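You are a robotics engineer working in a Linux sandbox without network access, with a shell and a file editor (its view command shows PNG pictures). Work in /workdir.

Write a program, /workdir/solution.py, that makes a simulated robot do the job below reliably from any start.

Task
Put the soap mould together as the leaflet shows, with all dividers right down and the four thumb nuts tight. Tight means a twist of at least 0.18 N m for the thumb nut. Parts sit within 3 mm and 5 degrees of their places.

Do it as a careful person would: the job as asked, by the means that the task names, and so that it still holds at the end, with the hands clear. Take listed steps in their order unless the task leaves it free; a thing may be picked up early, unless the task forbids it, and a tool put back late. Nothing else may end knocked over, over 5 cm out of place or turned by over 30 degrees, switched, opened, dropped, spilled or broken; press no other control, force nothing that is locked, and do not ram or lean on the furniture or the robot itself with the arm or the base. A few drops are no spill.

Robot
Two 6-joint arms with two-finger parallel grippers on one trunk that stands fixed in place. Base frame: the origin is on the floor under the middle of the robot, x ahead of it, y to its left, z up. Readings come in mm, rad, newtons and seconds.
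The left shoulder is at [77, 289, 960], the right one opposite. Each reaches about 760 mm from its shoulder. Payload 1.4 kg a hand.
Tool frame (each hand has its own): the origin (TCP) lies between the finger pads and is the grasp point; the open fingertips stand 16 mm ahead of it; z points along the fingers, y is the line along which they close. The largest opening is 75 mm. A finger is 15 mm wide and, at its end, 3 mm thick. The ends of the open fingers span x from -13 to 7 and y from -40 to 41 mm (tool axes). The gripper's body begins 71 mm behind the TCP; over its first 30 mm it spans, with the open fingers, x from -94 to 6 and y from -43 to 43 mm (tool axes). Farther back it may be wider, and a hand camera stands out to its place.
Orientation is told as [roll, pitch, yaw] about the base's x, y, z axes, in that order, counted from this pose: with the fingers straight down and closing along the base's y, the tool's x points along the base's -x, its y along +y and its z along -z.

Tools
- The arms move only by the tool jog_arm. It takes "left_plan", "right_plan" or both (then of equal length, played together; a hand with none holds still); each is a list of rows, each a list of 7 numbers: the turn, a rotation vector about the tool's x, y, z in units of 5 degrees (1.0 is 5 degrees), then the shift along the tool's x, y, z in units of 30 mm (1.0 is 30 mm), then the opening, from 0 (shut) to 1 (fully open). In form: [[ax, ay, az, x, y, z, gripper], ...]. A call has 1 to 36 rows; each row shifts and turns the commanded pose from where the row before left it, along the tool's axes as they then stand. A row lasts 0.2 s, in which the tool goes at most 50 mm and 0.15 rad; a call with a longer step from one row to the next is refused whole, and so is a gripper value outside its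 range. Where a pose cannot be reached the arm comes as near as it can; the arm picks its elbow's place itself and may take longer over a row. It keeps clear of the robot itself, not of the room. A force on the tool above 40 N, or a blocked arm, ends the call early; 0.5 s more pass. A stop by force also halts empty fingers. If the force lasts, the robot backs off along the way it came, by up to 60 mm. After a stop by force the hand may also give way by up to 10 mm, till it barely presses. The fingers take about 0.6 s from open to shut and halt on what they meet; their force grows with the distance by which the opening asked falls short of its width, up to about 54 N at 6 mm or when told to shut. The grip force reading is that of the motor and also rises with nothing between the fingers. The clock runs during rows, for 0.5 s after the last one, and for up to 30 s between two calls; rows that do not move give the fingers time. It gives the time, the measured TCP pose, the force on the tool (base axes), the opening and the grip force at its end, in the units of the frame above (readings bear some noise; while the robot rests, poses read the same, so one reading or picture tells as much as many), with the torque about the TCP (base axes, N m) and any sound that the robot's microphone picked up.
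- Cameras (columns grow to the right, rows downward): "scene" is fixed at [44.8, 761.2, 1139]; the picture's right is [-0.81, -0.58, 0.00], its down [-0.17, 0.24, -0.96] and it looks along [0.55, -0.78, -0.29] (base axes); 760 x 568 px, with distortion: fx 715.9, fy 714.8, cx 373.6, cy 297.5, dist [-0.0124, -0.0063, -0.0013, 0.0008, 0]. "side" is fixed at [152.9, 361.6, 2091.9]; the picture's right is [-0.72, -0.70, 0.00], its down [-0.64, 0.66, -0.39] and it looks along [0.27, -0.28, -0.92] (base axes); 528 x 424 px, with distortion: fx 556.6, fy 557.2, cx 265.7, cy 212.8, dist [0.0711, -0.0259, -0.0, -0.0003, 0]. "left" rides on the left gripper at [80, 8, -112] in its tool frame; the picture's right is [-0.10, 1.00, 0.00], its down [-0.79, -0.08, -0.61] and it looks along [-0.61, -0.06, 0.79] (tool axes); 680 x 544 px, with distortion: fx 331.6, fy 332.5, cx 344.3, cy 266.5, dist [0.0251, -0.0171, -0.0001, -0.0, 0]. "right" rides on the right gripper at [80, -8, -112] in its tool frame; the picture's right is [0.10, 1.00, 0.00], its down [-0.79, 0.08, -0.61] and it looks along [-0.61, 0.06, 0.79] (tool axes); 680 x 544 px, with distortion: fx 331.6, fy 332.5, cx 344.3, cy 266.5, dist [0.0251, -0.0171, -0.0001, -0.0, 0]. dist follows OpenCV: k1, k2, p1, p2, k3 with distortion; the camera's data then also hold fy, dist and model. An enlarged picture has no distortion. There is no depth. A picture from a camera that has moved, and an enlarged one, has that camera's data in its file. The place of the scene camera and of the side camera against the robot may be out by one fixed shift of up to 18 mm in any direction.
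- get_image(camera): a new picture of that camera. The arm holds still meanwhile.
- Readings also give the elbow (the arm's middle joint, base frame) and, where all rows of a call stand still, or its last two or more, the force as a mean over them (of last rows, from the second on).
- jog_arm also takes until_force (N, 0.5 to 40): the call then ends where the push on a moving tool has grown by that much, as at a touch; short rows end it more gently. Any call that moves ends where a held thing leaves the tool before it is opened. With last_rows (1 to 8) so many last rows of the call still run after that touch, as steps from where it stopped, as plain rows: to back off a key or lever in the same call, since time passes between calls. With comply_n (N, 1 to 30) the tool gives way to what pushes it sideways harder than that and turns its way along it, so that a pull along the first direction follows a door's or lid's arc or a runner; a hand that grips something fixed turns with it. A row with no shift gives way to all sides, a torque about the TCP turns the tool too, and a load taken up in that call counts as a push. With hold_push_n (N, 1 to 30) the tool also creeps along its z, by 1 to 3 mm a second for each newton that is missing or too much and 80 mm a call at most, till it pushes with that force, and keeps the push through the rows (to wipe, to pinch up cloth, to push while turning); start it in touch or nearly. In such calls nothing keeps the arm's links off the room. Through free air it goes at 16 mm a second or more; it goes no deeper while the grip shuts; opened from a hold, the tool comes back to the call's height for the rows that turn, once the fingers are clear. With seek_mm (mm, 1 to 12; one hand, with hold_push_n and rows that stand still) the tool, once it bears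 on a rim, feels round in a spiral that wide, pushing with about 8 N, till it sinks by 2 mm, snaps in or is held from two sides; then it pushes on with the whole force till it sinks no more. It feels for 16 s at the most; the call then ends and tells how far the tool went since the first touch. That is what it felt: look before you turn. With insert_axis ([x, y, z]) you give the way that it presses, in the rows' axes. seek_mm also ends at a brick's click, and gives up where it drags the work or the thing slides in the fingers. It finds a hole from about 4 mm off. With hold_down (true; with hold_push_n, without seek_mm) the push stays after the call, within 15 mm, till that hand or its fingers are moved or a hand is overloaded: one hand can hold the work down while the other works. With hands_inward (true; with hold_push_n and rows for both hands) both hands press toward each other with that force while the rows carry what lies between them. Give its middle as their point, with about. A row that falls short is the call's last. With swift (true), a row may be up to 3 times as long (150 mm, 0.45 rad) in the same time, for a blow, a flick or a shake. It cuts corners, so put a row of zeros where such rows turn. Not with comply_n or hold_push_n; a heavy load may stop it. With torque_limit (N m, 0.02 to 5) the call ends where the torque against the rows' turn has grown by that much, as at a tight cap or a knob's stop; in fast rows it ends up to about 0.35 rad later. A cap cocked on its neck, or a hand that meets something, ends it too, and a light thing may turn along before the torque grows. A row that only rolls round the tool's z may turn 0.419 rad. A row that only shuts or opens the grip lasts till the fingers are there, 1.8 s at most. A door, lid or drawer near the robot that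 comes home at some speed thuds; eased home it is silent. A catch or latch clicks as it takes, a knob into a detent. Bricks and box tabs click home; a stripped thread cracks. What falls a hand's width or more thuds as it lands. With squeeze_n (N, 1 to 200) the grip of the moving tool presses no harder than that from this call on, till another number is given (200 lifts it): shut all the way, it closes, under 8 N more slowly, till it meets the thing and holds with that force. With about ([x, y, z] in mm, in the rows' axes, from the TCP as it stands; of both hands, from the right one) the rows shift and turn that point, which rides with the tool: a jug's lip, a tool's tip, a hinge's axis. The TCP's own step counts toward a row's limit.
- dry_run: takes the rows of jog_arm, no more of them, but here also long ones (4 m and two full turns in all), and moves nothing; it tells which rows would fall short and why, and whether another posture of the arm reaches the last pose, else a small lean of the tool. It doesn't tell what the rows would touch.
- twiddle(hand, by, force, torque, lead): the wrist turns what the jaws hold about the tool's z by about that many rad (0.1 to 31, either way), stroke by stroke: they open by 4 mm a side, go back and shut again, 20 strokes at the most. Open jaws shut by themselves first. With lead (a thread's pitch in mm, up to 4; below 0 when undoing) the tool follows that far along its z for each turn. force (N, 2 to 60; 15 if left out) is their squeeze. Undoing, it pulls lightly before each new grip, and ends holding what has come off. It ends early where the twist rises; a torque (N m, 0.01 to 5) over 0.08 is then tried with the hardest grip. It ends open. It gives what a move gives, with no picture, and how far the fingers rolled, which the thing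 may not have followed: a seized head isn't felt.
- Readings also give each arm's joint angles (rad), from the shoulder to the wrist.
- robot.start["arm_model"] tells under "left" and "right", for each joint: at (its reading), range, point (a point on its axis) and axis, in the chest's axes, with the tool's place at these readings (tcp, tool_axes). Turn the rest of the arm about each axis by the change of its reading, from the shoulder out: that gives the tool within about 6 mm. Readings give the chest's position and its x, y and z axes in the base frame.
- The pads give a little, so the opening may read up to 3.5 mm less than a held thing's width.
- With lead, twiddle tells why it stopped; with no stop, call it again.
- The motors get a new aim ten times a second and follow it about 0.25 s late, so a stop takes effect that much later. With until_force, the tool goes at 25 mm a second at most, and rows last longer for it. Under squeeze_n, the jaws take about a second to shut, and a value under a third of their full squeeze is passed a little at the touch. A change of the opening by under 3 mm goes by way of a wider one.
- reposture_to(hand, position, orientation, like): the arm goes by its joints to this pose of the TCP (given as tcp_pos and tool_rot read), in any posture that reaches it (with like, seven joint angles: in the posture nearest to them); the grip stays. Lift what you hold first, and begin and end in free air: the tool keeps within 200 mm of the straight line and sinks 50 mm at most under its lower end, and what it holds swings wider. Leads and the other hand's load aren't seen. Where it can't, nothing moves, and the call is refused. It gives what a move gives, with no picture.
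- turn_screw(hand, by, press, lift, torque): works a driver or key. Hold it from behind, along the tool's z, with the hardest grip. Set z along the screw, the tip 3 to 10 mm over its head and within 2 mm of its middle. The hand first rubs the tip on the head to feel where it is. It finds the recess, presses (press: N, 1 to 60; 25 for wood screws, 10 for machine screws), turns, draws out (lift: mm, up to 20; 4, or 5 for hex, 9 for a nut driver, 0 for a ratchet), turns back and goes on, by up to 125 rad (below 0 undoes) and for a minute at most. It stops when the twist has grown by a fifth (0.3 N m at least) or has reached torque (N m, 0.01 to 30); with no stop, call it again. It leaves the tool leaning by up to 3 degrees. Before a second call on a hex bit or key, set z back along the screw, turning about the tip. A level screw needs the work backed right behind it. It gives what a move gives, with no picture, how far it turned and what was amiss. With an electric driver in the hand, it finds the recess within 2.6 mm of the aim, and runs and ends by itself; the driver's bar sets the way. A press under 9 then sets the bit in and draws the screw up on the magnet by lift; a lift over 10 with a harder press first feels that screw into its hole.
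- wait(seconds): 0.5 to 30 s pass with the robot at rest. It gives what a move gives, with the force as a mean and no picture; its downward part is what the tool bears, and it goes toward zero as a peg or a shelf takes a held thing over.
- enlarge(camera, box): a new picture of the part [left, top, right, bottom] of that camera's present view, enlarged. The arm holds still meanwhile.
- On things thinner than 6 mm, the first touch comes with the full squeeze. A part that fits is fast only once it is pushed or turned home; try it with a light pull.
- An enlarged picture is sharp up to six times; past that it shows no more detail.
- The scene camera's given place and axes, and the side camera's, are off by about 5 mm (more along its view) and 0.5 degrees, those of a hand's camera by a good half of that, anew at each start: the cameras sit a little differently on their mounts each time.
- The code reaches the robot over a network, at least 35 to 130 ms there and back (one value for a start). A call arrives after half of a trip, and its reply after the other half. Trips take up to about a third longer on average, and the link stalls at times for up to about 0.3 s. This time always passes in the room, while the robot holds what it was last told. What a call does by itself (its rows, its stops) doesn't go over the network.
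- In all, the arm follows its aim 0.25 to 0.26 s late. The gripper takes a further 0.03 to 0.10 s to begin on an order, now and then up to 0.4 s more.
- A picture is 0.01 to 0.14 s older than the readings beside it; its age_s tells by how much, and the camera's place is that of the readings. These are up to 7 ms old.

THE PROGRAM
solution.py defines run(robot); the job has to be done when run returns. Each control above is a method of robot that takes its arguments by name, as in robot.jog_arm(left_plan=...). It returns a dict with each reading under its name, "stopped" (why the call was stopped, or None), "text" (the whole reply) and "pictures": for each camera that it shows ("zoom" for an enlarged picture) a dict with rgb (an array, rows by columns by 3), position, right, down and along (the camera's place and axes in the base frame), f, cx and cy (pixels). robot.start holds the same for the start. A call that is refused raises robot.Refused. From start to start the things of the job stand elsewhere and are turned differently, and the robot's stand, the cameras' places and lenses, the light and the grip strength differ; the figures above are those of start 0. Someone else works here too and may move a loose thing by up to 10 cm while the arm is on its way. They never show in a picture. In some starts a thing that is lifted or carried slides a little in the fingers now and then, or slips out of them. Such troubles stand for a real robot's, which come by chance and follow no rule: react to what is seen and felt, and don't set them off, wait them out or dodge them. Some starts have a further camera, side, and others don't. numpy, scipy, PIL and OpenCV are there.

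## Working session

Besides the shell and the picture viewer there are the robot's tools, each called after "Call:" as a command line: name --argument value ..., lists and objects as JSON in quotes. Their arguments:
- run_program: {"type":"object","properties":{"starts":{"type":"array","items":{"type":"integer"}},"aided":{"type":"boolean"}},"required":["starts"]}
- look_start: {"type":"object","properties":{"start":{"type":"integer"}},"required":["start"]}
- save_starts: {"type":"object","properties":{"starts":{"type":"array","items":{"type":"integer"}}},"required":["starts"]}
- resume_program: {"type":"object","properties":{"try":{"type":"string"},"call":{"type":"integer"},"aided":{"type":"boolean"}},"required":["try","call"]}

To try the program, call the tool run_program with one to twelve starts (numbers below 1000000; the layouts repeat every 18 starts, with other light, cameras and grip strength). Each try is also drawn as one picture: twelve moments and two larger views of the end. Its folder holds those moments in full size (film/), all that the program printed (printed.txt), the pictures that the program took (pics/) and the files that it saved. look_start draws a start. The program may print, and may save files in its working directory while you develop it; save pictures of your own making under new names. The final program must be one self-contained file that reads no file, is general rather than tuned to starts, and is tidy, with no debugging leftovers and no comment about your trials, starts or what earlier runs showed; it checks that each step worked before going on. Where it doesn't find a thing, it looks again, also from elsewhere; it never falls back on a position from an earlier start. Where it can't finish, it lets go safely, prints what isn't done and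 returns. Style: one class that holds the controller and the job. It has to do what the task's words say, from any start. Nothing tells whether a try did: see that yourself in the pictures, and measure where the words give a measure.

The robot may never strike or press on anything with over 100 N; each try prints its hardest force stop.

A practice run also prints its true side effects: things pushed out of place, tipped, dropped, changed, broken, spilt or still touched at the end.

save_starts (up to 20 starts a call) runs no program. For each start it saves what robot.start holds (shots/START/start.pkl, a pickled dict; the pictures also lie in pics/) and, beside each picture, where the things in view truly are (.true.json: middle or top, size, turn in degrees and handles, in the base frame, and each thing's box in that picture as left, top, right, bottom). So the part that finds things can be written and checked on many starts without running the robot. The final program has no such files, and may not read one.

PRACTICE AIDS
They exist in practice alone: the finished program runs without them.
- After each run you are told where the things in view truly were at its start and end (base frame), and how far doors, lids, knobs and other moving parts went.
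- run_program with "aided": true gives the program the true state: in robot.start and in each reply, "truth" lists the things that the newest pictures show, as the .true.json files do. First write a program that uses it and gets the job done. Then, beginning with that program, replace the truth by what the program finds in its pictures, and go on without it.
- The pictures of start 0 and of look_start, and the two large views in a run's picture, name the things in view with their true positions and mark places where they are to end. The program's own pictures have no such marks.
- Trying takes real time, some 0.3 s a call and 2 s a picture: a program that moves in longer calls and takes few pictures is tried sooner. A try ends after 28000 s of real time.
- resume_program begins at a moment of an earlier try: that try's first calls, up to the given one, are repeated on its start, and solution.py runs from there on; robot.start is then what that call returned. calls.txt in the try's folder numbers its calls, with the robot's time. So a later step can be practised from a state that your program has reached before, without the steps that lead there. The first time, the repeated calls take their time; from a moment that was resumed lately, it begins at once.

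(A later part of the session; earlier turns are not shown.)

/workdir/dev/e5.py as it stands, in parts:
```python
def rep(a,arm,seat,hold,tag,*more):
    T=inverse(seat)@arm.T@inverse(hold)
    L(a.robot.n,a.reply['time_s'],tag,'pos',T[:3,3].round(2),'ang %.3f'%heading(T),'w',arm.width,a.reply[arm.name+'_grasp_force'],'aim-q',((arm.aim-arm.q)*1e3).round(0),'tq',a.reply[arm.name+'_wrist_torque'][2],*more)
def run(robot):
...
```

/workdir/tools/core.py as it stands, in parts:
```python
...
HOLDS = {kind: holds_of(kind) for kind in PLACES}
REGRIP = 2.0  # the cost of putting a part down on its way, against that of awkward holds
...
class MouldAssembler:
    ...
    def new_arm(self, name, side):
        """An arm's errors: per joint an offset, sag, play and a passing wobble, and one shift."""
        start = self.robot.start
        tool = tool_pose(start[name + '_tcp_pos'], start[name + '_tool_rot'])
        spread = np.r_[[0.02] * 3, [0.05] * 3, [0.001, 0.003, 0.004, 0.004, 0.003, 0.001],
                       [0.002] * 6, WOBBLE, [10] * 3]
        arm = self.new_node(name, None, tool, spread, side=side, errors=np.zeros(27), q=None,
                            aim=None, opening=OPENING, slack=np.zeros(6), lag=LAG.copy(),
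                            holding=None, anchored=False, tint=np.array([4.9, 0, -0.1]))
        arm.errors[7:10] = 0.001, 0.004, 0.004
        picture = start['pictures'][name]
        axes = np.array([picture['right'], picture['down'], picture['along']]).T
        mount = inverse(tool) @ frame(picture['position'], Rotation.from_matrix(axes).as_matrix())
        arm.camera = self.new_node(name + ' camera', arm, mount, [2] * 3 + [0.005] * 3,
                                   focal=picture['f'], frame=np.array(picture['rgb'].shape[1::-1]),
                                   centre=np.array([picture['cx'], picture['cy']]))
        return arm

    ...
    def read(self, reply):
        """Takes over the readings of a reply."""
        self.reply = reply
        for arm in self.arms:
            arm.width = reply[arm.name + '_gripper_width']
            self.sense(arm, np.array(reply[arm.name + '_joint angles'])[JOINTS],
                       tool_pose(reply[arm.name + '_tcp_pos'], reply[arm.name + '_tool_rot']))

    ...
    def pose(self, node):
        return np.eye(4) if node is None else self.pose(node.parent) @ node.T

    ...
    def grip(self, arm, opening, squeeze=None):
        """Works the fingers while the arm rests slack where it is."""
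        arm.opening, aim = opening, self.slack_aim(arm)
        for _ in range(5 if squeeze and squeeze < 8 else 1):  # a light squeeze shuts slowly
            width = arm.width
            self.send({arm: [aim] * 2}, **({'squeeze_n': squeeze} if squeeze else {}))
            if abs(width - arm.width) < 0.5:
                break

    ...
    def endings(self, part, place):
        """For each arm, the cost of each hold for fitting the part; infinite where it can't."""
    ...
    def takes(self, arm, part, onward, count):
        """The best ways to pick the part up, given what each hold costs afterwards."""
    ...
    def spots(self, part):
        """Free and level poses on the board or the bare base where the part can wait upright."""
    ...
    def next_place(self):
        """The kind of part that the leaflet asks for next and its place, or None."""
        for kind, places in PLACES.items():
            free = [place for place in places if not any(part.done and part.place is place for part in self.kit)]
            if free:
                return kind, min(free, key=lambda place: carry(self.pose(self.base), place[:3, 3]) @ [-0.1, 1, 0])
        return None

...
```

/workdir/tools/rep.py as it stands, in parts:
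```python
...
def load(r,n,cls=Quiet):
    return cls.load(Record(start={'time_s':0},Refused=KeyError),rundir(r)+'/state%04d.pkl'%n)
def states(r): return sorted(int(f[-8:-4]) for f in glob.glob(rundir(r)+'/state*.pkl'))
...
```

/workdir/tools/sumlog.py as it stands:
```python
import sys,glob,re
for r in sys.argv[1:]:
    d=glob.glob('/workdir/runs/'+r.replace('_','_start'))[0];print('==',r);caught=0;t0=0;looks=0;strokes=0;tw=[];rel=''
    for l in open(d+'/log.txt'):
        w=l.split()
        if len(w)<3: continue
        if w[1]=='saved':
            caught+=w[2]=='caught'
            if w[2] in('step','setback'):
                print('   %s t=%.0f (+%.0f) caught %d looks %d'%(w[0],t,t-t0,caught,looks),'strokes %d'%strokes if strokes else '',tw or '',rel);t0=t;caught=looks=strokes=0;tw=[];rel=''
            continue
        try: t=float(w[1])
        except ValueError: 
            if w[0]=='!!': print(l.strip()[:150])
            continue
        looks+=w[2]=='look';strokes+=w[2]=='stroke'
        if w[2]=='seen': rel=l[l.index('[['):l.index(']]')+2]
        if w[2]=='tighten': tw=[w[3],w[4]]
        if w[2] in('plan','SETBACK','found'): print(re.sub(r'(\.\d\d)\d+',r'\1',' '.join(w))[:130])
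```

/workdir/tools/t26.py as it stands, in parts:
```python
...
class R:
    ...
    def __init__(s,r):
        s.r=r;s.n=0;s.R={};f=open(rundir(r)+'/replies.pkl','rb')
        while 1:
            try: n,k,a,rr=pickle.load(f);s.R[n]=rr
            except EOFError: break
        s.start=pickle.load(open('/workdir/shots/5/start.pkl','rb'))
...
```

```bash
cd /workdir; python3 tools/sumlog.py 021_26 | tail -42; cat tools/t9.py tools/rep.py; cat tools/t7.py | head -40
```

```text
   189 t=421 (+32) caught 0 looks 5   [[-0.6, 0.4, 0.3], [-0.6, 0.2, 0.2]]
189 420.8 plan short divider left True 1.1 0.0 [26. 0. 15.] -0.41
   195 t=438 (+17) caught 0 looks 1   
   210 t=470 (+32) caught 0 looks 5   [[0.2, 0.6, 0.1], [0.2, 0.6, -0.0]]
210 469.6 plan nut right True 1.6 0.0 [-1.86 -0.68 5.93] 0.48
   216 t=486 (+17) caught 0 looks 1   
   284 t=664 (+178) caught 0 looks 6 strokes 20 ['0.48', '0.31'] [[1.0, 1.1, 21.2], [1.0, 1.1, 21.3]]
284 664.2 plan nut right True 0.8 0.0 [-0.58 0.21 4.8 ] 0.24
   289 t=674 (+10) caught 0 looks 1   
   339 t=818 (+144) caught 0 looks 5 strokes 13 ['0.58', '0.31'] [[-0.2, -0.3, 18.3], [-0.2, -0.4, 18.4]]
339 818.0 SETBACK the nut cannot be reached
   340 t=821 (+3) caught 0 looks 0   
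352 836.6 found nut 0.93
352 836.6 found nut 0.97
   352 t=837 (+15) caught 0 looks 8   
352 836.6 SETBACK the nut cannot be reached
   352 t=837 (+0) caught 0 looks 0   
364 855.1 found nut 0.93
364 855.1 found nut 0.97
   364 t=855 (+18) caught 0 looks 8   
364 855.1 SETBACK the nut cannot be reached
   364 t=855 (+0) caught 0 looks 0   
376 874.0 found nut 0.93
376 874.0 found nut 0.96
   376 t=874 (+19) caught 0 looks 8   
376 874.0 SETBACK the nut cannot be reached
   376 t=874 (+0) caught 0 looks 0   
388 892.6 found nut 0.93
388 892.6 found nut 0.97
   388 t=893 (+19) caught 0 looks 8   
388 892.6 SETBACK the nut cannot be reached
   388 t=893 (+0) caught 0 looks 0   
400 912.1 found nut 0.94
400 912.1 found nut 0.97
   400 t=912 (+20) caught 0 looks 8   
400 912.1 SETBACK the nut cannot be reached
   400 t=912 (+0) caught 0 looks 0   
412 930.9 found nut 0.93
412 930.9 found nut 0.97
   412 t=931 (+19) caught 0 looks 8   
412 930.9 SETBACK the nut cannot be reached
   412 t=931 (+0) caught 0 looks 0   
from t7 import *
MouldAssembler.note=lambda *a:None
def desc(take):
    T=take.hold;pad=T@[0,0,8,1]
    return '%s x%.0f z%.0f lean%.0f roll%.0f op%.0f c%.1f'%(take.arm.name[0],pad[0],abs(pad[2]),np.degrees(np.arcsin(T[0,2])),np.degrees(take.roll),take.opening,take.cost)
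def ready(s):
    a=world(s);a.put(a.base,a.ground,a.base_ways()[0][-1],np.ones(6));return a
if __name__=='__main__':
  for s in map(int,sys.argv[1:]):
    a=ready(s);print('== layout',s,a.pose(a.base)[:2,3])
    for kind,places in PLACES.items():
        if kind=='nut' and not hasattr(a,'screwing_costs'): continue
        for place in places:
            t=time.time();out=[]
            for leg in range(4):
                parts=[p for p in a.kit if p.name==kind and not p.done];take=a.plan(parts,place)
                if take is None: out.append('NONE');p=parts[0];break
                out.append(desc(take));p=take.part
                if take.direct: break
                st=a.stopover(take,a.spots(p),a.endings(p,place))
                if st is None:
                    c,pose,t2=a.meeting(take,a.endings(p,place));t2.roll=0;t2.cost=c;out.append('HAND %s %s'%(pose[:3,3].round(),desc(t2)))
                    if t2.direct: break
                    take=t2;st=a.stopover(take,a.spots(p),a.endings(p,place))
                a.put(p,a.ground,st[1],np.ones(6));out.append('@%s'%st[1][:3,3].round())
            a.put(p,a.base,a.pose(a.base)@place,np.ones(6));p.done=True
            print('  ',kind,(a.pose(a.base)@place)[:2,3].round(),' | '.join(out),'%.1fs'%(time.time()-t),flush=True)
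# offline access to a dev run: states and pictures by call number
import sys,os;sys.path.insert(0,'/workdir/tools')
from off import *
import core
_src=open('/workdir/dev/common.py').read().replace("open('log.txt','w')","sys.stdout")
exec(_src)
def rundir(r): return r if '/' in r else glob.glob('/workdir/runs/'+r.replace('_','_start'))[0]
_maps={}
def picture(r,n):
    d=rundir(r)
    if d not in _maps:
        calls=[int(l.split()[0]) for l in open(d+'/calls.txt') if 'enlarge' in l]
        fs=sorted(glob.glob(d+'/pics/*zoom.png'),key=lambda f:int(os.path.basename(f).split('_')[0]))
        _maps[d]=dict(zip(calls[-len(fs):],fs))
    return pic(_maps[d][n])
class Quiet(Dev):
    def note(self,*a): pass
    def save(self,*a): pass
def load(r,n,cls=Quiet):
    return cls.load(Record(start={'time_s':0},Refused=KeyError),rundir(r)+'/state%04d.pkl'%n)
def states(r): return sorted(int(f[-8:-4]) for f in glob.glob(rundir(r)+'/state*.pkl'))
def reading_camera(p):
    return frame(p['position'],Rotation.from_matrix(np.array([p['right'],p['down'],p['along']]).T).as_matrix())
def whose(a,p):
    return min(a.arms,key=lambda arm:np.linalg.norm(a.pose(arm.camera)[:3,3]-p['position']))
from off import *
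def world(s):
    robot,S=survey(s);a=MouldAssembler(robot);tr=truth(s);left=list(a.parts)
    for k,T,tilt in tr:
        p=[p for p in left if p.name==k][0];left.remove(p);a.put(p,a.ground,T@frame(rotation=turn(X,np.radians(tilt)*(tilt>8))),np.ones(6));p.known=True
    return a
if __name__=='__main__':
  for s in range(18):
    a=world(s);t=time.time();clouds={arm:a.obstacles(arm,[a.base],False) for arm in a.arms}
    for n,poses in enumerate(a.base_ways()):
        ways=[[a.stud_way(arm,st,poses,clouds[arm]) for st in STUDS] for arm in a.arms]
        pairs=[(l,r) for l,r in itertools.product(*ways) if l and r and min(x[1,3]-y[1,3] for x,y in zip(l.tools,r.tools))>150]
        if pairs: break
    cloud=np.vstack([carry(a.pose(p),p.shape.skin) for p in a.parts if p is not a.base])
    print(s,n,a.pose(a.base)[:2,3],poses[-1][:2,3],'%.0f'%np.degrees(wrapped(heading(poses[-1])-heading(a.pose(a.base)))),[(l.cost.round(2),r.cost.round(2)) for l,r in pairs],'gap %.0f'%min(box_distance(carry(inverse(p),cloud),np.array([[(-140,-100,-99),(140,100,99)]])) for p in poses),round(time.time()-t,1))
```

```bash
cd /workdir; for s in 18 21 24 26 27 28 29 30 31 32 33 35; do echo "== $s $(grep -a -E '^[0-9]+ [0-9.]+ ' runs/021_start$s/log.txt | tail -1 | cut -d' ' -f1,2)"; grep -a -E 'SETBACK|!!' runs/021_start$s/log.txt | cut -c1-170 | awk '{k=$0; sub(/^[0-9]+ [0-9.]+ /,"",k); if (k!=p) print; p=k}'; done
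```

```text
== 18 221 570.9
93 228.3 SETBACK the base is not where it was
97 242.9 SETBACK the arm was stopped: stopped in row 25 (left hand): the held thing left the tool; the commanded pose is now the measured one
168 411.2 SETBACK the side is not where it was
169 417.2 SETBACK the side cannot be reached
185 460.3 SETBACK the side is not where it was
186 466.4 SETBACK the side cannot be reached
202 509.4 SETBACK the side is not where it was
== 21 578 1365.8
31 84.1 SETBACK the end has slipped
114 233.0 SETBACK the end sticks
161 335.4 SETBACK the side has slipped
409 932.4 SETBACK the nut cannot be reached
== 24 398 1043.8
   !! 341 the right forearm leant on something, up to 5 N
   !! 343 the right forearm leant on something, up to 8 N
   !! 345 the right forearm leant on something, up to 10 N
== 26 413 937.0
34 93.0 SETBACK the arm was stopped: stopped in row 10 (right hand): the held thing left the tool; the commanded pose is now the measured one
339 818.0 SETBACK the nut cannot be reached
== 27 291 570.1
56 131.5 SETBACK the end sticks
61 138.3 SETBACK the end has turned in the fingers
68 155.7 SETBACK the end is not where it was
190 392.0 SETBACK the side does not go in
284 545.4 SETBACK the side is not where it was
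== 28 93 188.9
   !! 49 the right forearm leant on something, up to 12 N
51 118.5 SETBACK the arm was stopped: stopped in row 29 (right hand): the arm was blocked; the commanded pose is now the measured one
   !! 53 the right forearm leant on something, up to 29 N
   !! 54 the right forearm leant on something, up to 24 N
   !! 55 the right forearm leant on something, up to 25 N
   !! 57 the right forearm leant on something, up to 29 N
59 132.4 SETBACK the arm was stopped: stopped in row 13 (right hand): the arm was blocked; the commanded pose is now the measured one
   !! 61 the right forearm leant on something, up to 28 N
   !! 62 the right forearm leant on something, up to 21 N
   !! 63 the right forearm leant on something, up to 20 N
   !! 65 the right forearm leant on something, up to 23 N
67 146.0 SETBACK the arm was stopped: stopped in row 13 (right hand): the arm was blocked; the commanded pose is now the measured one
   !! 69 the right forearm leant on something, up to 8 N
71 152.6 SETBACK the arm was stopped: stopped in row 7 (right hand): the force on the tool passed its limit at 40 N (the readings are from after the stop); the commanded 
   !! 73 the right forearm leant on something, up to 25 N
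   !! 74 the right forearm leant on something, up to 20 N
   !! 75 the right forearm leant on something, up to 20 N
   !! 77 the right forearm leant on something, up to 30 N
79 165.1 SETBACK the arm was stopped: stopped in row 14 (right hand): the arm was blocked (forearm on something outside); the commanded pose is now the measured one
   !! 80 the right forearm leant on something, up to 6 N
   !! 81 the right forearm leant on something, up to 18 N
83 171.2 SETBACK the arm was stopped: stopped in row 4 (right hand): the arm was blocked; the commanded pose is now the measured one
   !! 85 the right forearm leant on something, up to 22 N
87 176.8 SETBACK the arm was stopped: stopped in row 6 (right hand): the arm was blocked (forearm on something outside); the commanded pose is now the measured one
   !! 89 the right forearm leant on something, up to 17 N
91 182.1 SETBACK the arm was stopped: stopped in row 4 (right hand): the arm was blocked; the commanded pose is now the measured one
== 29 408 933.9
317 769.7 SETBACK the arm was stopped: stopped in row 12 (right hand): the held thing left the tool; the commanded pose is now the measured one
325 785.9 SETBACK the arm was stopped: stopped in row 11 (right hand): the held thing left the tool; the commanded pose is now the measured one
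346 829.2 SETBACK the nut cannot be reached
== 30 232 486.8
34 90.2 SETBACK the arm was stopped: stopped in row 13 (right hand): the held thing left the tool; the commanded pose is now the measured one
   !! 74 the right forearm leant on something, up to 36 N
76 181.3 SETBACK the arm was stopped: stopped in row 13 (right hand): the arm was blocked (forearm on something outside); the commanded pose is now the measured one
   !! 77 the right forearm leant on something, up to 7 N
82 201.0 SETBACK the arm was stopped: stopped in row 21 (left hand): the arm was blocked (arm near the robot's body); the commanded pose is now the measured one
156 351.1 SETBACK the side does not go in
194 416.7 SETBACK the hand missed the side
207 435.0 SETBACK the side cannot be reached
== 31 437 1030.8
81 196.6 SETBACK the side has turned in the fingers
297 726.6 SETBACK the arm was stopped: stopped in row 12 (right hand): the held thing left the tool; the commanded pose is now the measured one
375 921.0 SETBACK the nut cannot be reached
== 32 477 1193.3
65 146.2 SETBACK the end is not where it was
335 825.4 SETBACK the hand missed the nut
356 869.8 SETBACK the arm was stopped: stopped in row 2 (left hand): the force on the tool passed its limit at 40 N (the readings are from after the stop); the commanded 
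407 1009.0 SETBACK the nut cannot be reached
== 33 436 992.9
94 235.5 SETBACK the side has turned in the fingers
253 633.4 SETBACK the nut is not on its stud
302 734.2 SETBACK the nut has turned in the fingers
309 746.1 SETBACK the nut is not where it was
363 852.5 SETBACK the nut does not go in
== 35 490 1211.5
381 991.2 SETBACK the nut cannot be reached
   !! 412 heard: thud
416 1069.5 SETBACK the nut is not on its stud
489 1202.4 SETBACK the nut cannot be found
```

```bash
cd /workdir/tools; cat > t30.py <<'EOF'
from rep import *
for r,n in (('021_26',352),('021_29',346),('021_31',375),('021_21',409),('021_32',407),('021_35',381)):
    ss=[x for x in states(r) if x<=n+1]
    a=load(r,ss[-1]);kind,place=a.next_place()
    print(r,ss[-1],'base',a.pose(a.base)[:2,3].round(),'board',a.pose(a.board)[:2,3].round(),'place',(a.pose(a.base)@place)[:3,3].round())
    parts=[p for p in a.kit if p.name==kind and not p.done]
    for p in parts: print('   nut',p.known,a.pose(p)[:3,3].round(),a.pose(p)[:3,2].round(2))
    e=a.endings(parts[0],place);print('   endings',[np.isfinite(e[x]).sum() for x in a.arms])
    H=HOLDS['nut']
    for p in parts:
        print('   takes',[len(a.takes(x,p,REGRIP+H.costs/2,5)) for x in a.arms],'spots',a.spots(p)[:,:2,3].round().astype(int)[::12].tolist())
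EOF
python3 t30.py
```

```text
021_26 352 base [425.  65.] board [503.  81.] place [509. 185. 809.]
   nut True [ 476. -303.  755.] [ 0.01 -0.01  1.  ]
   nut True [ 484. -259.  755.] [ 0.02 -0.    1.  ]
   endings [72, 0]
   takes [0, 5] spots [[380, 410], [410, 411], [440, 411], [470, 411], [500, 411], [530, 412], [560, 412], [440, 381], [470, 381], [500, 381], [530, 382], [560, 382], [470, 351], [500, 351], [530, 352], [560, 352], [380, 320], [410, 321], [440, 321], [441, 261], [441, 231], [531, 232], [561, 232], [562, 202], [562, 172], [562, 142], [562, 112], [563, 82], [563, 52], [563, 22], [564, -8], [564, -38], [564, -68], [534, -98], [564, -98], [475, -129], [505, -129], [535, -128], [565, -128], [385, -160], [415, -159], [445, -159], [475, -159], [505, -159], [535, -158], [565, -158], [475, -189], [505, -189], [535, -188], [565, -188], [446, -219], [506, -219], [536, -218], [566, -218], [386, -250], [416, -249], [536, -248], [566, -248]]
   takes [0, 5] spots [[380, 410], [410, 411], [440, 411], [470, 411], [500, 411], [530, 412], [560, 412], [440, 381], [470, 381], [500, 381], [530, 382], [560, 382], [470, 351], [500, 351], [530, 352], [560, 352], [380, 320], [410, 321], [440, 321], [441, 261], [441, 231], [531, 232], [561, 232], [562, 202], [562, 172], [562, 142], [562, 112], [563, 82], [563, 52], [563, 22], [564, -8], [564, -38], [564, -68], [534, -98], [564, -98], [475, -129], [505, -129], [535, -128], [565, -128], [385, -160], [415, -159], [445, -159], [475, -159], [505, -159], [535, -158], [565, -158], [475, -189], [505, -189], [535, -188], [565, -188], [446, -219], [476, -219], [506, -219], [536, -218], [566, -218], [386, -250], [416, -249], [446, -249], [476, -249], [506, -249], [536, -248], [566, -248]]
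021_29 347 base [417.  20.] board [513. -13.] place [487. 148. 810.]
   nut True [ 430. -378.  754.] [ 0.01 -0.03  1.  ]
   nut True [ 477. -470.  748.] [ 0.03 -0.02  1.  ]
   endings [90, 0]
   takes [0, 5] spots [[409, 323], [439, 321], [469, 320], [499, 318], [529, 317], [559, 315], [589, 314], [468, 290], [498, 288], [528, 287], [558, 285], [588, 284], [496, 258], [526, 257], [556, 255], [586, 254], [405, 233], [435, 231], [465, 230], [550, 136], [580, 134], [549, 106], [579, 104], [547, 76], [577, 74], [576, 44], [544, 16], [574, 14], [573, -16], [571, -46], [570, -76], [568, -106], [567, -136], [416, -158], [446, -160], [476, -161], [506, -163], [536, -164], [566, -166], [444, -190], [474, -191], [504, -193], [534, -194], [564, -196], [473, -221], [503, -223], [533, -224], [563, -225], [381, -247], [411, -248], [441, -250], [471, -251], [501, -253], [531, -254], [561, -255], [470, -281], [500, -282], [530, -284], [560, -285], [438, -309], [468, -311], [498, -312], [528, -314], [558, -315], [377, -337], [407, -338], [437, -339], [467, -341], [497, -342], [527, -344], [557, -345]]
   takes [0, 5] spots [[409, 323], [439, 321], [469, 320], [499, 318], [529, 317], [559, 315], [589, 314], [468, 290], [498, 288], [528, 287], [558, 285], [588, 284], [496, 258], [526, 257], [556, 255], [586, 254], [405, 233], [435, 231], [465, 230], [550, 136], [580, 134], [549, 106], [579, 104], [547, 76], [577, 74], [576, 44], [544, 16], [574, 14], [573, -16], [571, -46], [570, -76], [568, -106], [567, -136], [416, -158], [446, -160], [476, -161], [506, -163], [536, -164], [566, -166], [444, -190], [474, -191], [504, -193], [534, -194], [564, -196], [473, -221], [503, -223], [533, -224], [563, -225], [381, -247], [411, -248], [441, -250], [471, -251], [501, -253], [531, -254], [561, -255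], [470, -281], [500, -282], [530, -284], [560, -285], [438, -309], [468, -311], [498, -312], [528, -314], [558, -315], [377, -337], [467, -341], [497, -342], [527, -344], [557, -345]]
021_31 376 base [466.  30.] board [540.   5.] place [552. 149. 810.]
   nut True [ 589. -416.  754.] [ 0.   -0.01  1.  ]
   nut True [ 481. -219.  754.] [0.02 0.   1.  ]
   endings [54, 0]
   takes [0, 5] spots [[413, 332], [443, 333], [473, 334], [503, 334], [533, 335], [563, 336], [593, 336], [474, 304], [504, 304], [534, 305], [564, 306], [594, 306], [504, 274], [534, 275], [564, 276], [594, 276], [415, 242], [475, 244], [597, 156], [599, 66], [600, 6], [601, -24], [602, -54], [602, -84], [603, -114], [424, -148], [454, -147], [484, -146], [514, -146], [574, -144], [604, -144], [514, -176], [544, -175], [574, -174], [604, -174], [545, -205], [575, -204], [605, -204], [426, -238], [546, -235], [576, -234], [606, -234], [516, -266], [546, -265], [576, -264], [606, -264], [487, -296], [517, -296], [547, -295], [577, -294], [607, -294], [428, -328], [458, -327], [488, -326], [518, -326], [548, -325], [578, -324], [608, -324]]
   takes [0, 5] spots [[413, 332], [443, 333], [473, 334], [503, 334], [533, 335], [563, 336], [593, 336], [474, 304], [504, 304], [534, 305], [564, 306], [594, 306], [504, 274], [534, 275], [564, 276], [594, 276], [415, 242], [475, 244], [597, 156], [599, 66], [600, 6], [601, -24], [602, -54], [602, -84], [603, -114], [424, -148], [454, -147], [484, -146], [514, -146], [574, -144], [604, -144], [484, -176], [514, -176], [544, -175], [574, -174], [604, -174], [515, -206], [545, -205], [575, -204], [605, -204], [426, -238], [486, -236], [516, -236], [546, -235], [576, -234], [606, -234], [516, -266], [546, -265], [576, -264], [606, -264], [487, -296], [517, -296], [547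, -295], [577, -294], [607, -294], [428, -328], [458, -327], [488, -326], [518, -326], [548, -325], [578, -324], [608, -324]]
021_21 410 base [469.  24.] board [544.  46.] place [553. 144. 810.]
   nut True [ 458. -310.  754.] [ 0.   -0.02  1.  ]
   nut True [ 513. -159.  754.] [0.04 0.   1.  ]
   endings [72, 0]
   takes [0, 5] spots [[426, 377], [456, 377], [486, 376], [516, 376], [546, 376], [576, 376], [606, 376], [486, 346], [516, 346], [546, 346], [576, 346], [606, 346], [516, 316], [546, 316], [576, 316], [606, 316], [426, 287], [456, 287], [486, 286], [485, 226], [485, 196], [575, 196], [605, 196], [605, 166], [604, 76], [604, 46], [604, 16], [604, -14], [604, -44], [603, -74], [603, -104], [573, -134], [603, -134], [573, -164], [603, -164], [423, -193], [453, -193], [543, -194], [573, -194], [603, -194], [512, -224], [542, -224], [572, -224], [602, -224], [482, -254], [512, -254], [542, -254], [572, -254], [602, -254], [422, -283], [452, -283], [482, -284], [512, -284], [542, -284], [572, -284], [602, -284]]
   takes [0, 5] spots [[426, 377], [456, 377], [486, 376], [516, 376], [546, 376], [576, 376], [606, 376], [486, 346], [516, 346], [546, 346], [576, 346], [606, 346], [516, 316], [546, 316], [576, 316], [606, 316], [426, 287], [456, 287], [486, 286], [485, 226], [485, 196], [575, 196], [605, 196], [605, 166], [604, 76], [604, 46], [604, 16], [604, -14], [604, -44], [603, -74], [603, -104], [573, -134], [603, -134], [513, -164], [543, -164], [573, -164], [603, -164], [423, -193], [453, -193], [483, -194], [513, -194], [543, -194], [573, -194], [603, -194], [512, -224], [542, -224], [572, -224], [602, -224], [482, -254], [512, -254], [542, -254], [572, -254], [602, -254], [512, -284], [542, -284], [572, -284], [602, -284]]
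021_32 407 base [402.  82.] board [448.  93.] place [322. 203. 811.]
   nut True [ 442. -345.  746.] [-0.26 -0.14  0.95]
   endings [72, 54]
   takes [0, 0] spots [[330, 424], [360, 423], [390, 423], [420, 423], [450, 423], [480, 423], [510, 422], [390, 393], [420, 393], [450, 393], [480, 393], [510, 392], [420, 363], [450, 363], [480, 363], [510, 362], [330, 334], [360, 333], [390, 333], [417, -87], [507, -88], [417, -117], [447, -117], [477, -117], [507, -118], [327, -146], [357, -147], [387, -147], [417, -147], [447, -147], [477, -147], [507, -148], [416, -177], [446, -177], [476, -177], [506, -178], [416, -207], [446, -207], [476, -207], [506, -208], [326, -236], [356, -237], [386, -237], [416, -237], [446, -237], [476, -237], [506, -238]]
021_35 382 base [437.  61.] board [504.  88.] place [357. 183. 811.]
   nut True [453. -83. 754.] [ 0.03 -0.01  1.  ]
   endings [90, 54]
   takes [0, 0] spots [[379, 416], [409, 416], [439, 417], [469, 417], [499, 418], [529, 418], [559, 419], [439, 387], [469, 387], [499, 388], [529, 389], [559, 389], [470, 357], [500, 358], [530, 359], [560, 359], [380, 326], [410, 326], [440, 327], [441, 267], [382, 236], [412, 236], [442, 237], [472, 237], [502, 238], [532, 239], [562, 239], [562, 209], [564, 89], [566, -1], [568, -91], [448, -123], [478, -122], [508, -122], [538, -121], [568, -121], [389, -154], [419, -154], [449, -153], [479, -152], [509, -152], [539, -151], [569, -151], [479, -182], [509, -182], [539, -181], [569, -181], [480, -212], [510, -212], [540, -211], [570, -211], [390, -244], [420, -244], [450, -243], [480, -242], [510, -242], [540, -241], [570, -241]]
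```

View /workdir/runs/021_start26/film.png

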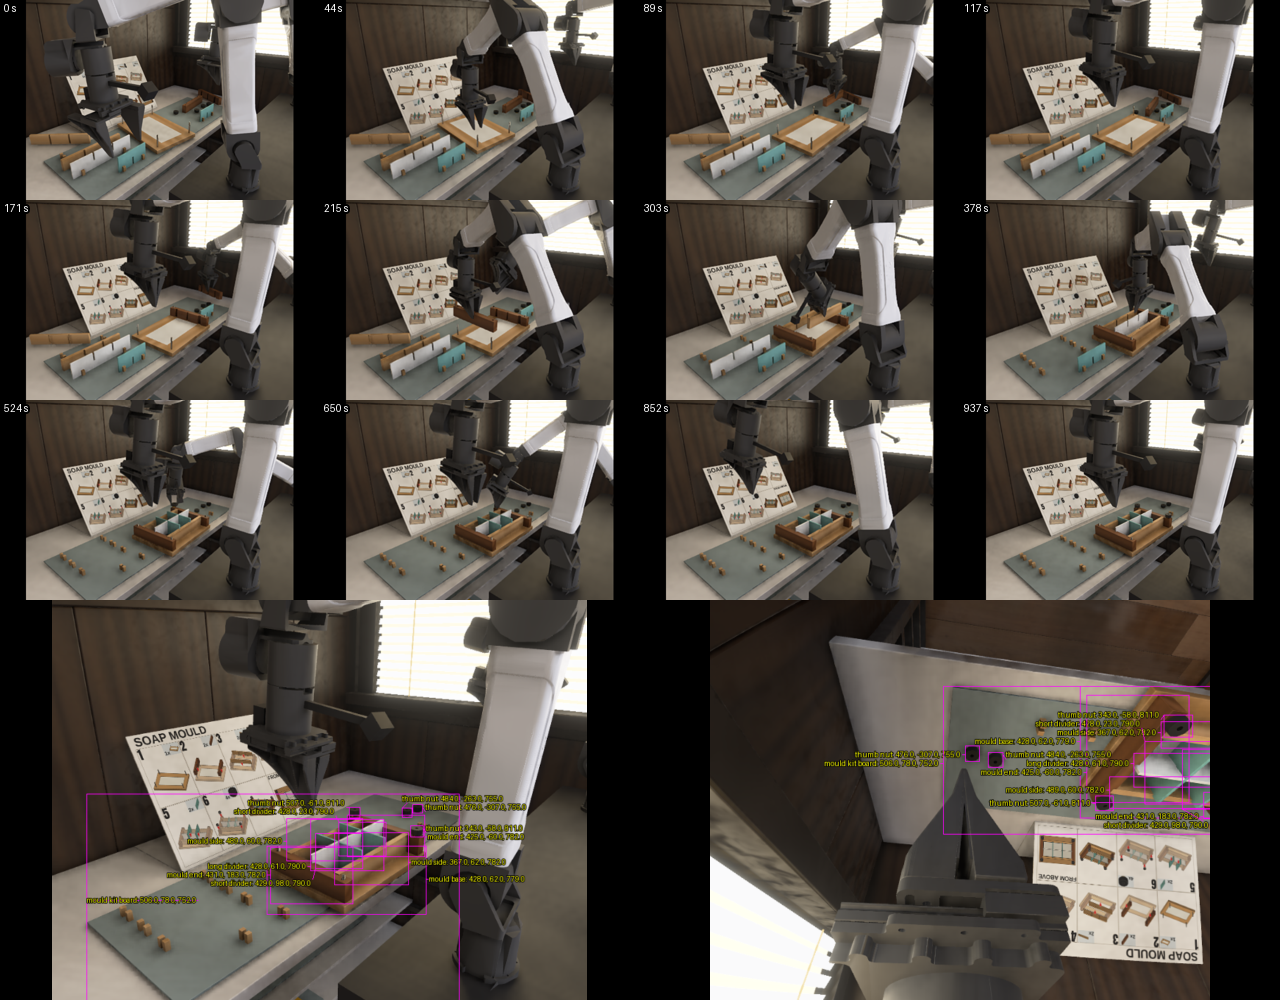

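```bash
cd /workdir; cat > tools/ctx.py <<'EOF'
# ctx.py 021_26 from to : log lines and replies of calls in a range
import sys,glob,pickle,numpy as np
r,a,b=sys.argv[1],int(sys.argv[2]),int(sys.argv[3]);d=glob.glob('/workdir/runs/'+r.replace('_','_start'))[0]
hand=sys.argv[4] if len(sys.argv)>4 else None
reps={}
with open(d+'/replies.pkl','rb') as f:
    while True:
        try: x=pickle.load(f);reps[x[0]]=x
        except EOFError: break
logs={}
for l in open(d+'/log.txt',errors='replace'):
    w=l.split()
    if w and w[0].isdigit(): logs.setdefault(int(w[0]),[]).append(' '.join(w[2:] if w[1]!='saved' else w[1:]))
import re
for n in range(a,b+1):
    if n not in reps: continue
    _,k,args,rep=reps[n]
    if k=='jog_arm':
        for h in ('left','right'):
            if h+'_plan' in args and hand in (None,h[0]):
                print(n,'%.0f'%rep['time_s'],h[0],len(args[h+'_plan']),'op%.0f'%(75*args[h+'_plan'][-1][6]),args.get('squeeze_n',''),'->',np.round(rep[h+'_tcp_pos']).astype(int),'w',rep[h+'_gripper_width'],'g',rep[h+'_grasp_force'],'F',np.round(rep[h+'_force']).astype(int),(rep['stopped'] or '')[:60])
    elif k!='enlarge': print(n,k)
    for l in logs.get(n,[]):
        if not l.startswith('go') and not l.startswith('saved'): print('     ',n,re.sub(r'(\.\d\d)\d+',r'\1',l)[:170])
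EOF
python3 tools/ctx.py 021_26 28 40; python3 tools/ctx.py 021_29 312 326;  python3 tools/ctx.py 021_21 26 32; python3 tools/ctx.py 021_21 156 162; python3 tools/ctx.py 021_31 292 298
```

```text
      28 look right
29 86 r 11 op40  -> [ 531 -236  778] w 39.5 g 0.2 F [-1  1  3] 
30 87 r 2 op0 200 -> [ 531 -236  778] w 21.7 g 55.1 F [2 0 0] 
      30 gripped 21.7 [ 0.77 0.72 0.14 -0. -0. -0. ]
31 89 r 7 op0  -> [ 530 -235  814] w 21.7 g 55.0 F [ 0  2 -4] 
32 91 r 21 op0  -> [ 503 -156  847] w 0.0 g 42.0 F [2 2 2] stopped in row 10 (right hand): the held thing left the tool
33 reposture_to
34 reposture_to
      34 SETBACK the arm was stopped: stopped in row 10 (right hand): the held thing left the tool; the commanded pose is now the measured one
35 95 r 6 op0  -> [ 505 -159  874] w 0.0 g 42.5 F [ 0  1 -4] 
36 99 l 19 op0  -> [ 328  130 1040] w 0.0 g 0.0 F [-6  6 -5] 
36 99 r 19 op0  -> [ 331 -131 1041] w 0.0 g 42.3 F [7 4 4] 
      37 look left ba 0.96/567
      38 look right ba 0.94/548
39 103 l 11 op0  -> [370 109 972] w 0.0 g 0.1 F [1 0 3] 
39 103 r 11 op0  -> [ 369 -110  972] w 0.0 g 42.1 F [-1  1  3] 
      40 look left ba 0.96/489
312 756 r 15 op37  -> [522 -77 828] w 36.8 g 0.0 F [-13  -4   0] 
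313 760 r 15 op0 8 -> [522 -73 828] w 24.8 g 6.6 F [-13  -7   0] 
      313 stroke 24.8 0.11 [-0.39 0.21 0.01]
314 764 r 15 op37  -> [523 -77 827] w 36.8 g 0.1 F [-14  -7  -1] 
315 768 r 15 op0 8 -> [535 -81 828] w 14.0 g 0.0 F [10  4  2] stopped in row 12 (right hand): the held thing left the tool
316 reposture_to
317 reposture_to
      317 SETBACK the arm was stopped: stopped in row 12 (right hand): the held thing left the tool; the commanded pose is now the measured one
318 772 r 10 op0  -> [538 -80 884] w 0.0 g 11.4 F [-13  -6  -2] 
319 775 r 9 op43  -> [520 -77 869] w 43.0 g 0.0 F [13  5  1] 
      320 look right ba 0.91/65
      320 nut 0.49 (0.88, 32) [415.89 21.82] -1.46
321 778 r 10 op43  -> [516 -74 830] w 43.0 g 0.1 F [ 1 -1  3] 
322 781 r 10 op37  -> [519 -77 828] w 36.4 g 0.1 F [-14  -5  -1] 
323 784 r 15 op0 8 -> [533 -71 832] w 12.6 g 0.1 F [10  4  0] stopped in row 11 (right hand): the held thing left the tool
324 reposture_to
325 reposture_to
      325 SETBACK the arm was stopped: stopped in row 11 (right hand): the held thing left the tool; the commanded pose is now the measured one
326 788 r 9 op0  -> [537 -71 886] w 0.0 g 42.3 F [ 0  0 -4] 
26 72 l 18 op26  -> [ 300  330 1001] w 26.5 g 0.0 F [ 5 -1  2] 
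27 78 r 27 op40  -> [ 584 -258  830] w 39.5 g 0.0 F [-10   0   0] 
      28 look right ba 0.88/155
29 81 r 11 op40  -> [ 582 -256  780] w 39.5 g 0.0 F [-6 -2  1] 
30 82 r 2 op0 200 -> [ 583 -256  781] w 21.6 g 52.5 F [ 9  0 -1] 
      30 gripped 21.6 [ 4.22 1.5 1.48 -0. 0. 0.01]
31 84 r 7 op0  -> [ 586 -256  824] w 0.0 g 34.6 F [ 3 -1 -3] 
      31 SETBACK the end has slipped
32 85 r 10 op0  -> [ 586 -256  823] w 0.0 g 35.0 F [0 0 0] stopped in row 1 (right hand): the held thing left the tool;
156 323 r 19 op0  -> [ 300 -330  998] w 0.0 g 39.7 F [5 0 3] 
157 329 l 29 op30  -> [645 307 829] w 30.4 g 0.1 F [2 0 3] 
      158 look left
159 332 l 11 op30  -> [669 306 792] w 30.4 g 0.1 F [-15  -1   1] 
160 334 l 2 op0 200 -> [669 306 794] w 11.2 g 52.4 F [-10   0   0] 
      160 gripped 11.2 [-3.65 -1.47 -4.43 0. -0.01 0. ]
161 335 l 7 op0  -> [675 306 838] w 0.0 g 37.4 F [ 1  1 -3] 
      161 SETBACK the side has slipped
162 336 l 8 op0  -> [676 305 841] w 0.0 g 37.1 F [5 0 0] stopped in row 1 (left hand): the held thing left the tool; 
292 714 r 11 op37  -> [558 -85 827] w 36.5 g 0.0 F [-14  -3   0] 
293 718 r 12 op0 8 -> [556 -86 827] w 21.8 g 13.3 F [-10 -10   0] 
      293 stroke 21.8 0.14 [11.28 8.76 0.33]
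294 721 r 11 op37  -> [556 -83 825] w 36.9 g 0.1 F [-15  -3   0] 
295 725 r 12 op0 8 -> [559 -93 832] w 3.5 g 0.0 F [7 5 1] stopped in row 12 (right hand): the held thing left the tool
296 reposture_to
297 reposture_to
      297 SETBACK the arm was stopped: stopped in row 12 (right hand): the held thing left the tool; the commanded pose is now the measured one
298 729 r 8 op0  -> [562 -92 879] w 0.0 g 39.3 F [-9 -6 -2] 
```

```bash
cd /workdir; python3 tools/ctx.py 021_31 262 296 r | grep -v look | cut -c1-130; grep -a -A12 -E '^29[0-3] ' runs/021_start31/log.txt | grep -a ' go ' | head -8
```

```text
262 reposture_to
      263 nut 3.05 (0.91, 33) [467.72 31.51] -1.58
264 638 r 10 op37 200 -> [552 -84 840] w 37.1 g 0.0 F [-1  0 -1] 
      264 tighten 0.11 0.0 37.1 2.10 [ 4. -6. -9. 6. 12. 9.]
265 640 r 6 op37 200 -> [553 -85 837] w 37.1 g 0.0 F [5 1 0] 
      265 tighten 0.11 0.0 37.1 2.04 [ 8. -18. 5. -6. 10. 10.]
266 642 r 6 op37 200 -> [551 -85 833] w 37.1 g 0.1 F [-4 -3  2] 
      266 tighten 0.12 0.0 37.1 1.98 [ 8. 25. 4. 13. 12. 13.]
267 644 r 6 op0 200 -> [550 -82 835] w 24.2 g 60.1 F [ 0 -1 -5] 
      267 tighten 0.13 0.01 24.2 1.92 [ 9. -22. -21. 11. 18. 9.]
268 645 r 6 op0 200 -> [550 -82 833] w 24.2 g 59.8 F [-10  -6   0] 
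      268 tighten 0.12 0.01 24.2 1.86 [ 9. 22. -20. 8. 20. 12.]
269 647 r 5 op0 200 -> [549 -81 833] w 24.2 g 60.1 F [-8 -6  0] 
      269 tighten 0.14 0.02 24.2 1.80 [ 8. 25. -24. 13. 17. 9.]
270 648 r 6 op0 200 -> [549 -81 833] w 24.1 g 59.4 F [-7 -5  0] 
      270 tighten 0.15 0.02 24.1 1.75 [ 9. 23. -18. 7. 20. 16.]
271 650 r 2 op0  -> [550 -82 834] w 24.1 g 59.6 F [ 0 -1 -1] 
272 650 r 2 op37  -> [550 -83 834] w 37.1 g 0.1 F [0 0 0] 
273 653 r 9 op37  -> [560 -87 830] w 37.1 g 0.1 F [-16  -2   0] 
274 656 r 12 op0 14 -> [549 -73 831] w 25.2 g 15.1 F [-13  -8   0] 
      274 stroke 25.2 0.13 [-0.17 0.92 0.85]
275 660 r 11 op37  -> [559 -82 830] w 37.2 g 0.1 F [-16  -3   0] 
276 664 r 12 op0 14 -> [552 -78 831] w 25.1 g 13.9 F [-12  -8  -1] 
      276 stroke 25.1 0.1 [4.41 3.38 0.55]
277 668 r 11 op37  -> [559 -83 830] w 37.1 g 0.1 F [-15  -3  -2] 
278 671 r 12 op0 14 -> [552 -76 831] w 25.2 g 14.9 F [-11  -9   0] 
      278 stroke 25.2 0.1 [3.15 3.59 2.35]
279 675 r 11 op37  -> [559 -80 829] w 37.1 g 0.1 F [-14  -3  -1] 
280 679 r 12 op0 14 -> [552 -79 829] w 24.3 g 12.7 F [-8 -7 -1] 
      280 stroke 24.3 0.14 [ 5.53 3.83 -0.86]
281 682 r 11 op37  -> [560 -82 829] w 37.3 g 0.2 F [-15  -3  -2] 
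282 686 r 12 op0 14 -> [552 -78 830] w 24.3 g 12.6 F [-11  -8   0] 
      282 stroke 24.3 0.09 [4.72 3.62 1.34]
283 689 r 11 op37  -> [559 -82 829] w 37.2 g 0.2 F [-15  -3   0] 
284 693 r 12 op0 14 -> [552 -79 830] w 24.3 g 12.0 F [-11  -9   0] 
      284 stroke 24.3 0.09 [5.83 3.81 0.4 ]
285 696 r 10 op37  -> [553 -82 835] w 37.2 g 0.0 F [-10  -3   0] 
286 reposture_to
      287 nut 1.13 (0.80, 34) [467.53 30.06] -1.58
288 699 r 7 op37  -> [559 -89 826] w 37.2 g 0.2 F [-13  -3   0] 
289 703 r 12 op0 8 -> [547 -74 827] w 25.6 g 8.3 F [-11  -7   0] 
      289 stroke 25.6 0.15 [-0.97 0.01 -1.1 ]
290 706 r 11 op37  -> [560 -83 827] w 36.5 g 0.0 F [-14  -2  -1] 
291 710 r 12 op0 8 -> [552 -79 828] w 24.4 g 6.2 F [-12  -9  -1] 
      291 stroke 24.4 0.05 [3.85 4.59 0.59]
292 714 r 11 op37  -> [558 -85 827] w 36.5 g 0.0 F [-14  -3   0] 
293 718 r 12 op0 8 -> [556 -86 827] w 21.8 g 13.3 F [-10 -10   0] 
      293 stroke 21.8 0.14 [11.28 8.76 0.33]
294 721 r 11 op37  -> [556 -83 825] w 36.9 g 0.1 F [-15  -3   0] 
295 725 r 12 op0 8 -> [559 -93 832] w 3.5 g 0.0 F [7 5 1] stopped in row 12 (right hand): the held thing left the tool
296 reposture_to
290 706.5   go r 9 [  2  -8   9  12  16 -12] [  -76   319  -632   727  -415 -1189] [-2.6 -2.9  0.4]
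291 710.2   go r 10 [ 3  1  1 11 -7 20] [  60  315 -623  708  331 1049] [-3.2  1.7 -1.4]
292 714.1   go r 9 [ 1  1 -4 12  7 -6] [  -76   318  -631   727  -415 -1189] [-1.3 -1.   0.2]
293 717.9   go r 10 [ 13  -6   3  14 -25  16] [  60  314 -622  707  331 1049] [-7.2  9.1  0.5]
294 720.9   go r 9 [  2   5 -23  23  24 -13] [  -76   318  -631   726  -415 -1189] [ 1.4 -2.8  2.2]
298 728.8   go r 7 [ 1 -1 -3  8  0  0] [   0   23 -114   91    0    0] [-1.3  0.1  1. ]
299 733.2   go r 16 [ -3 -10   0 -13  -2  -3] [ -29  -23   55  -86 -227 -551] [4.3 0.2 5.6]
301 735.9   go r 8 [  0 -11  11  -8  -1  -4] [ -2  -3  47 -52   0   1] [0.6 0.4 2.9]
```

```bash
cd /workdir; for s in 21 24 26 29 31 32 33 35; do echo "== $s"; grep -a -E ' (stroke|tighten|nut|plan nut) ' runs/021_start$s/log.txt | python3 -c "
import sys,re
import numpy as np
out=[];st=[];ti=[]
def fl():
    global st,ti
    if st:
        a=np.array(st);print('   strokes',len(a),'w %.1f..%.1f'%(a[:,0].min(),a[:,0].max()),'off max %.1f mean %.1f'%(a[:,1].max(),a[:,1].mean()),'lifts',lf)
    if ti: print('   tighten',ti)
    st=[];ti=[]
lf=[]
for l in sys.stdin:
    w=l.split()
    if w[2]=='plan': fl();lf=[];print(' ',w[0],' '.join(w[4:6]))
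    elif w[2]=='stroke':
        v=[float(x) for x in l[l.index('[')+1:l.index(']')].split()];st.append((float(w[3]),np.hypot(*v[:2])))
    elif w[2]=='nut': lf.append(round(float(w[3]),1))
    elif w[2]=='tighten': ti.append(float(w[3]))
fl()
"; done
```

```text
== 21
  280 right True
   strokes 19 w 24.4..25.5 off max 2.2 mean 1.3 lifts [4.6, 1.5, 0.2, -0.2]
   tighten [0.09, 0.13, 0.1, 0.33, 0.4, 0.43, 0.46]
  355 right True
   strokes 12 w 24.4..25.5 off max 2.0 mean 1.0 lifts [2.7, 0.3, 0.3]
   tighten [0.09, 0.1, 0.07, 0.31, 0.41, 0.46]
  422 right False
  433 left True
   strokes 21 w 24.4..25.5 off max 4.1 mean 1.1 lifts [4.6, 2.6, 0.7, 0.6]
   tighten [0.09, 0.05, 0.07, 0.42, 0.45, 0.51]
  509 right True
   strokes 14 w 24.4..25.5 off max 1.7 mean 1.2 lifts [6.8, 3.3, 0.6, 0.6]
   tighten [0.05, 0.06, 0.06, 0.42, 0.49, 0.53]
== 24
  185 right True
   strokes 10 w 24.4..24.8 off max 3.3 mean 2.5 lifts [1.6, -0.8]
   tighten [0.11, 0.1, 0.1, 0.2, 0.22, 0.25, 0.3, 0.35, 0.39, 0.42, 0.45]
  238 right True
   strokes 11 w 24.4..25.4 off max 2.2 mean 1.7 lifts [2.3, -0.1]
   tighten [0.04, 0.13, 0.14, 0.42, 0.51, 0.53]
  287 left True
   strokes 11 w 24.8..25.4 off max 4.2 mean 2.6 lifts [2.5, 0.2]
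   tighten [0.1, 0.09, 0.12, 0.42, 0.52, 0.49]
  339 right True
   strokes 11 w 24.8..25.7 off max 2.6 mean 1.9 lifts [5.8, 2.3, -0.1]
   tighten [0.15, 0.12, 0.14, 0.42, 0.47, 0.47]
== 26
  210 right True
   strokes 20 w 22.2..25.7 off max 15.1 mean 4.9 lifts [4.5, 2.5, 0.4, 0.4]
   tighten [0.12, 0.12, 0.11, 0.37, 0.44, 0.48]
  284 right True
   strokes 13 w 24.6..25.4 off max 3.2 mean 2.1 lifts [2.8, 0.3, 0.3]
   tighten [0.07, 0.09, 0.1, 0.51, 0.58]
== 29
  224 right True
   strokes 12 w 24.5..24.8 off max 1.4 mean 0.9 lifts [2.7, 0.2, 0.3]
   tighten [0.12, 0.1, 0.08, 0.38, 0.45, 0.55]
  279 right True
   strokes 12 w 24.5..25.5 off max 5.3 mean 1.8 lifts [2.7, 0.5, 0.4, 0.2]
   tighten [0.06, 0.09, 0.07, 0.45, 0.5, 0.56]
== 31
  206 right True
   strokes 29 w 0.0..25.6 off max 25.5 mean 9.3 lifts [3.8, 3.2, 3.1, 1.1, 0.4, 0.1]
   tighten [0.11, 0.11, 0.12, 0.13, 0.12, 0.14, 0.15, 0.11, 0.09, 0.11, 0.4, 0.46, 0.5]
  318 right True
   strokes 13 w 24.6..25.5 off max 2.0 mean 1.5 lifts [2.9, 0.3, 0.2]
   tighten [0.07, 0.09, 0.11, 0.56, 0.63]
== 32
  215 right True
   strokes 11 w 24.6..25.4 off max 4.1 mean 2.2 lifts [2.5, -0.1]
   tighten [0.09, 0.06, 0.1, 0.27, 0.29, 0.4, 0.41, 0.42]
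  267 right True
   strokes 14 w 24.6..25.4 off max 1.9 mean 1.4 lifts [3.1, 0.5, 0.5]
   tighten [0.07, 0.13, 0.09, 0.31, 0.28, 0.39, 0.47, 0.45]
  328 left True
  349 left True
  358 left True
   strokes 11 w 24.6..25.7 off max 4.0 mean 2.4 lifts [2.3, -0.3]
   tighten [0.12, 0.06, 0.1, 0.34, 0.39, 0.44]
  419 right True
   strokes 11 w 24.6..25.7 off max 2.4 mean 1.9 lifts [5.9, 2.5, -0.1]
   tighten [0.07, 0.11, 0.06, 0.41, 0.46, 0.49]
== 33
  226 right True
   strokes 6 w 0.0..25.7 off max 35.1 mean 14.5 lifts [3.6]
  266 right True
  322 right True
  327 right True
== 35
  196 right True
   strokes 14 w 24.5..25.6 off max 2.4 mean 1.4 lifts [3.2, 0.3, 0.1]
   tighten [0.06, 0.02, 0.1, 0.42, 0.45, 0.53]
  255 right True
   strokes 14 w 24.5..25.6 off max 2.4 mean 1.5 lifts [2.9, 0.4, 0.3]
   tighten [0.06, 0.07, 0.12, 0.51, 0.55]
  312 right False
  322 left True
   strokes 14 w 24.5..25.2 off max 2.3 mean 1.4 lifts [3.1, 0.5, 0.5]
   tighten [0.1, 0.09, 0.11, 0.46, 0.55, 0.59]
  394 right True
```

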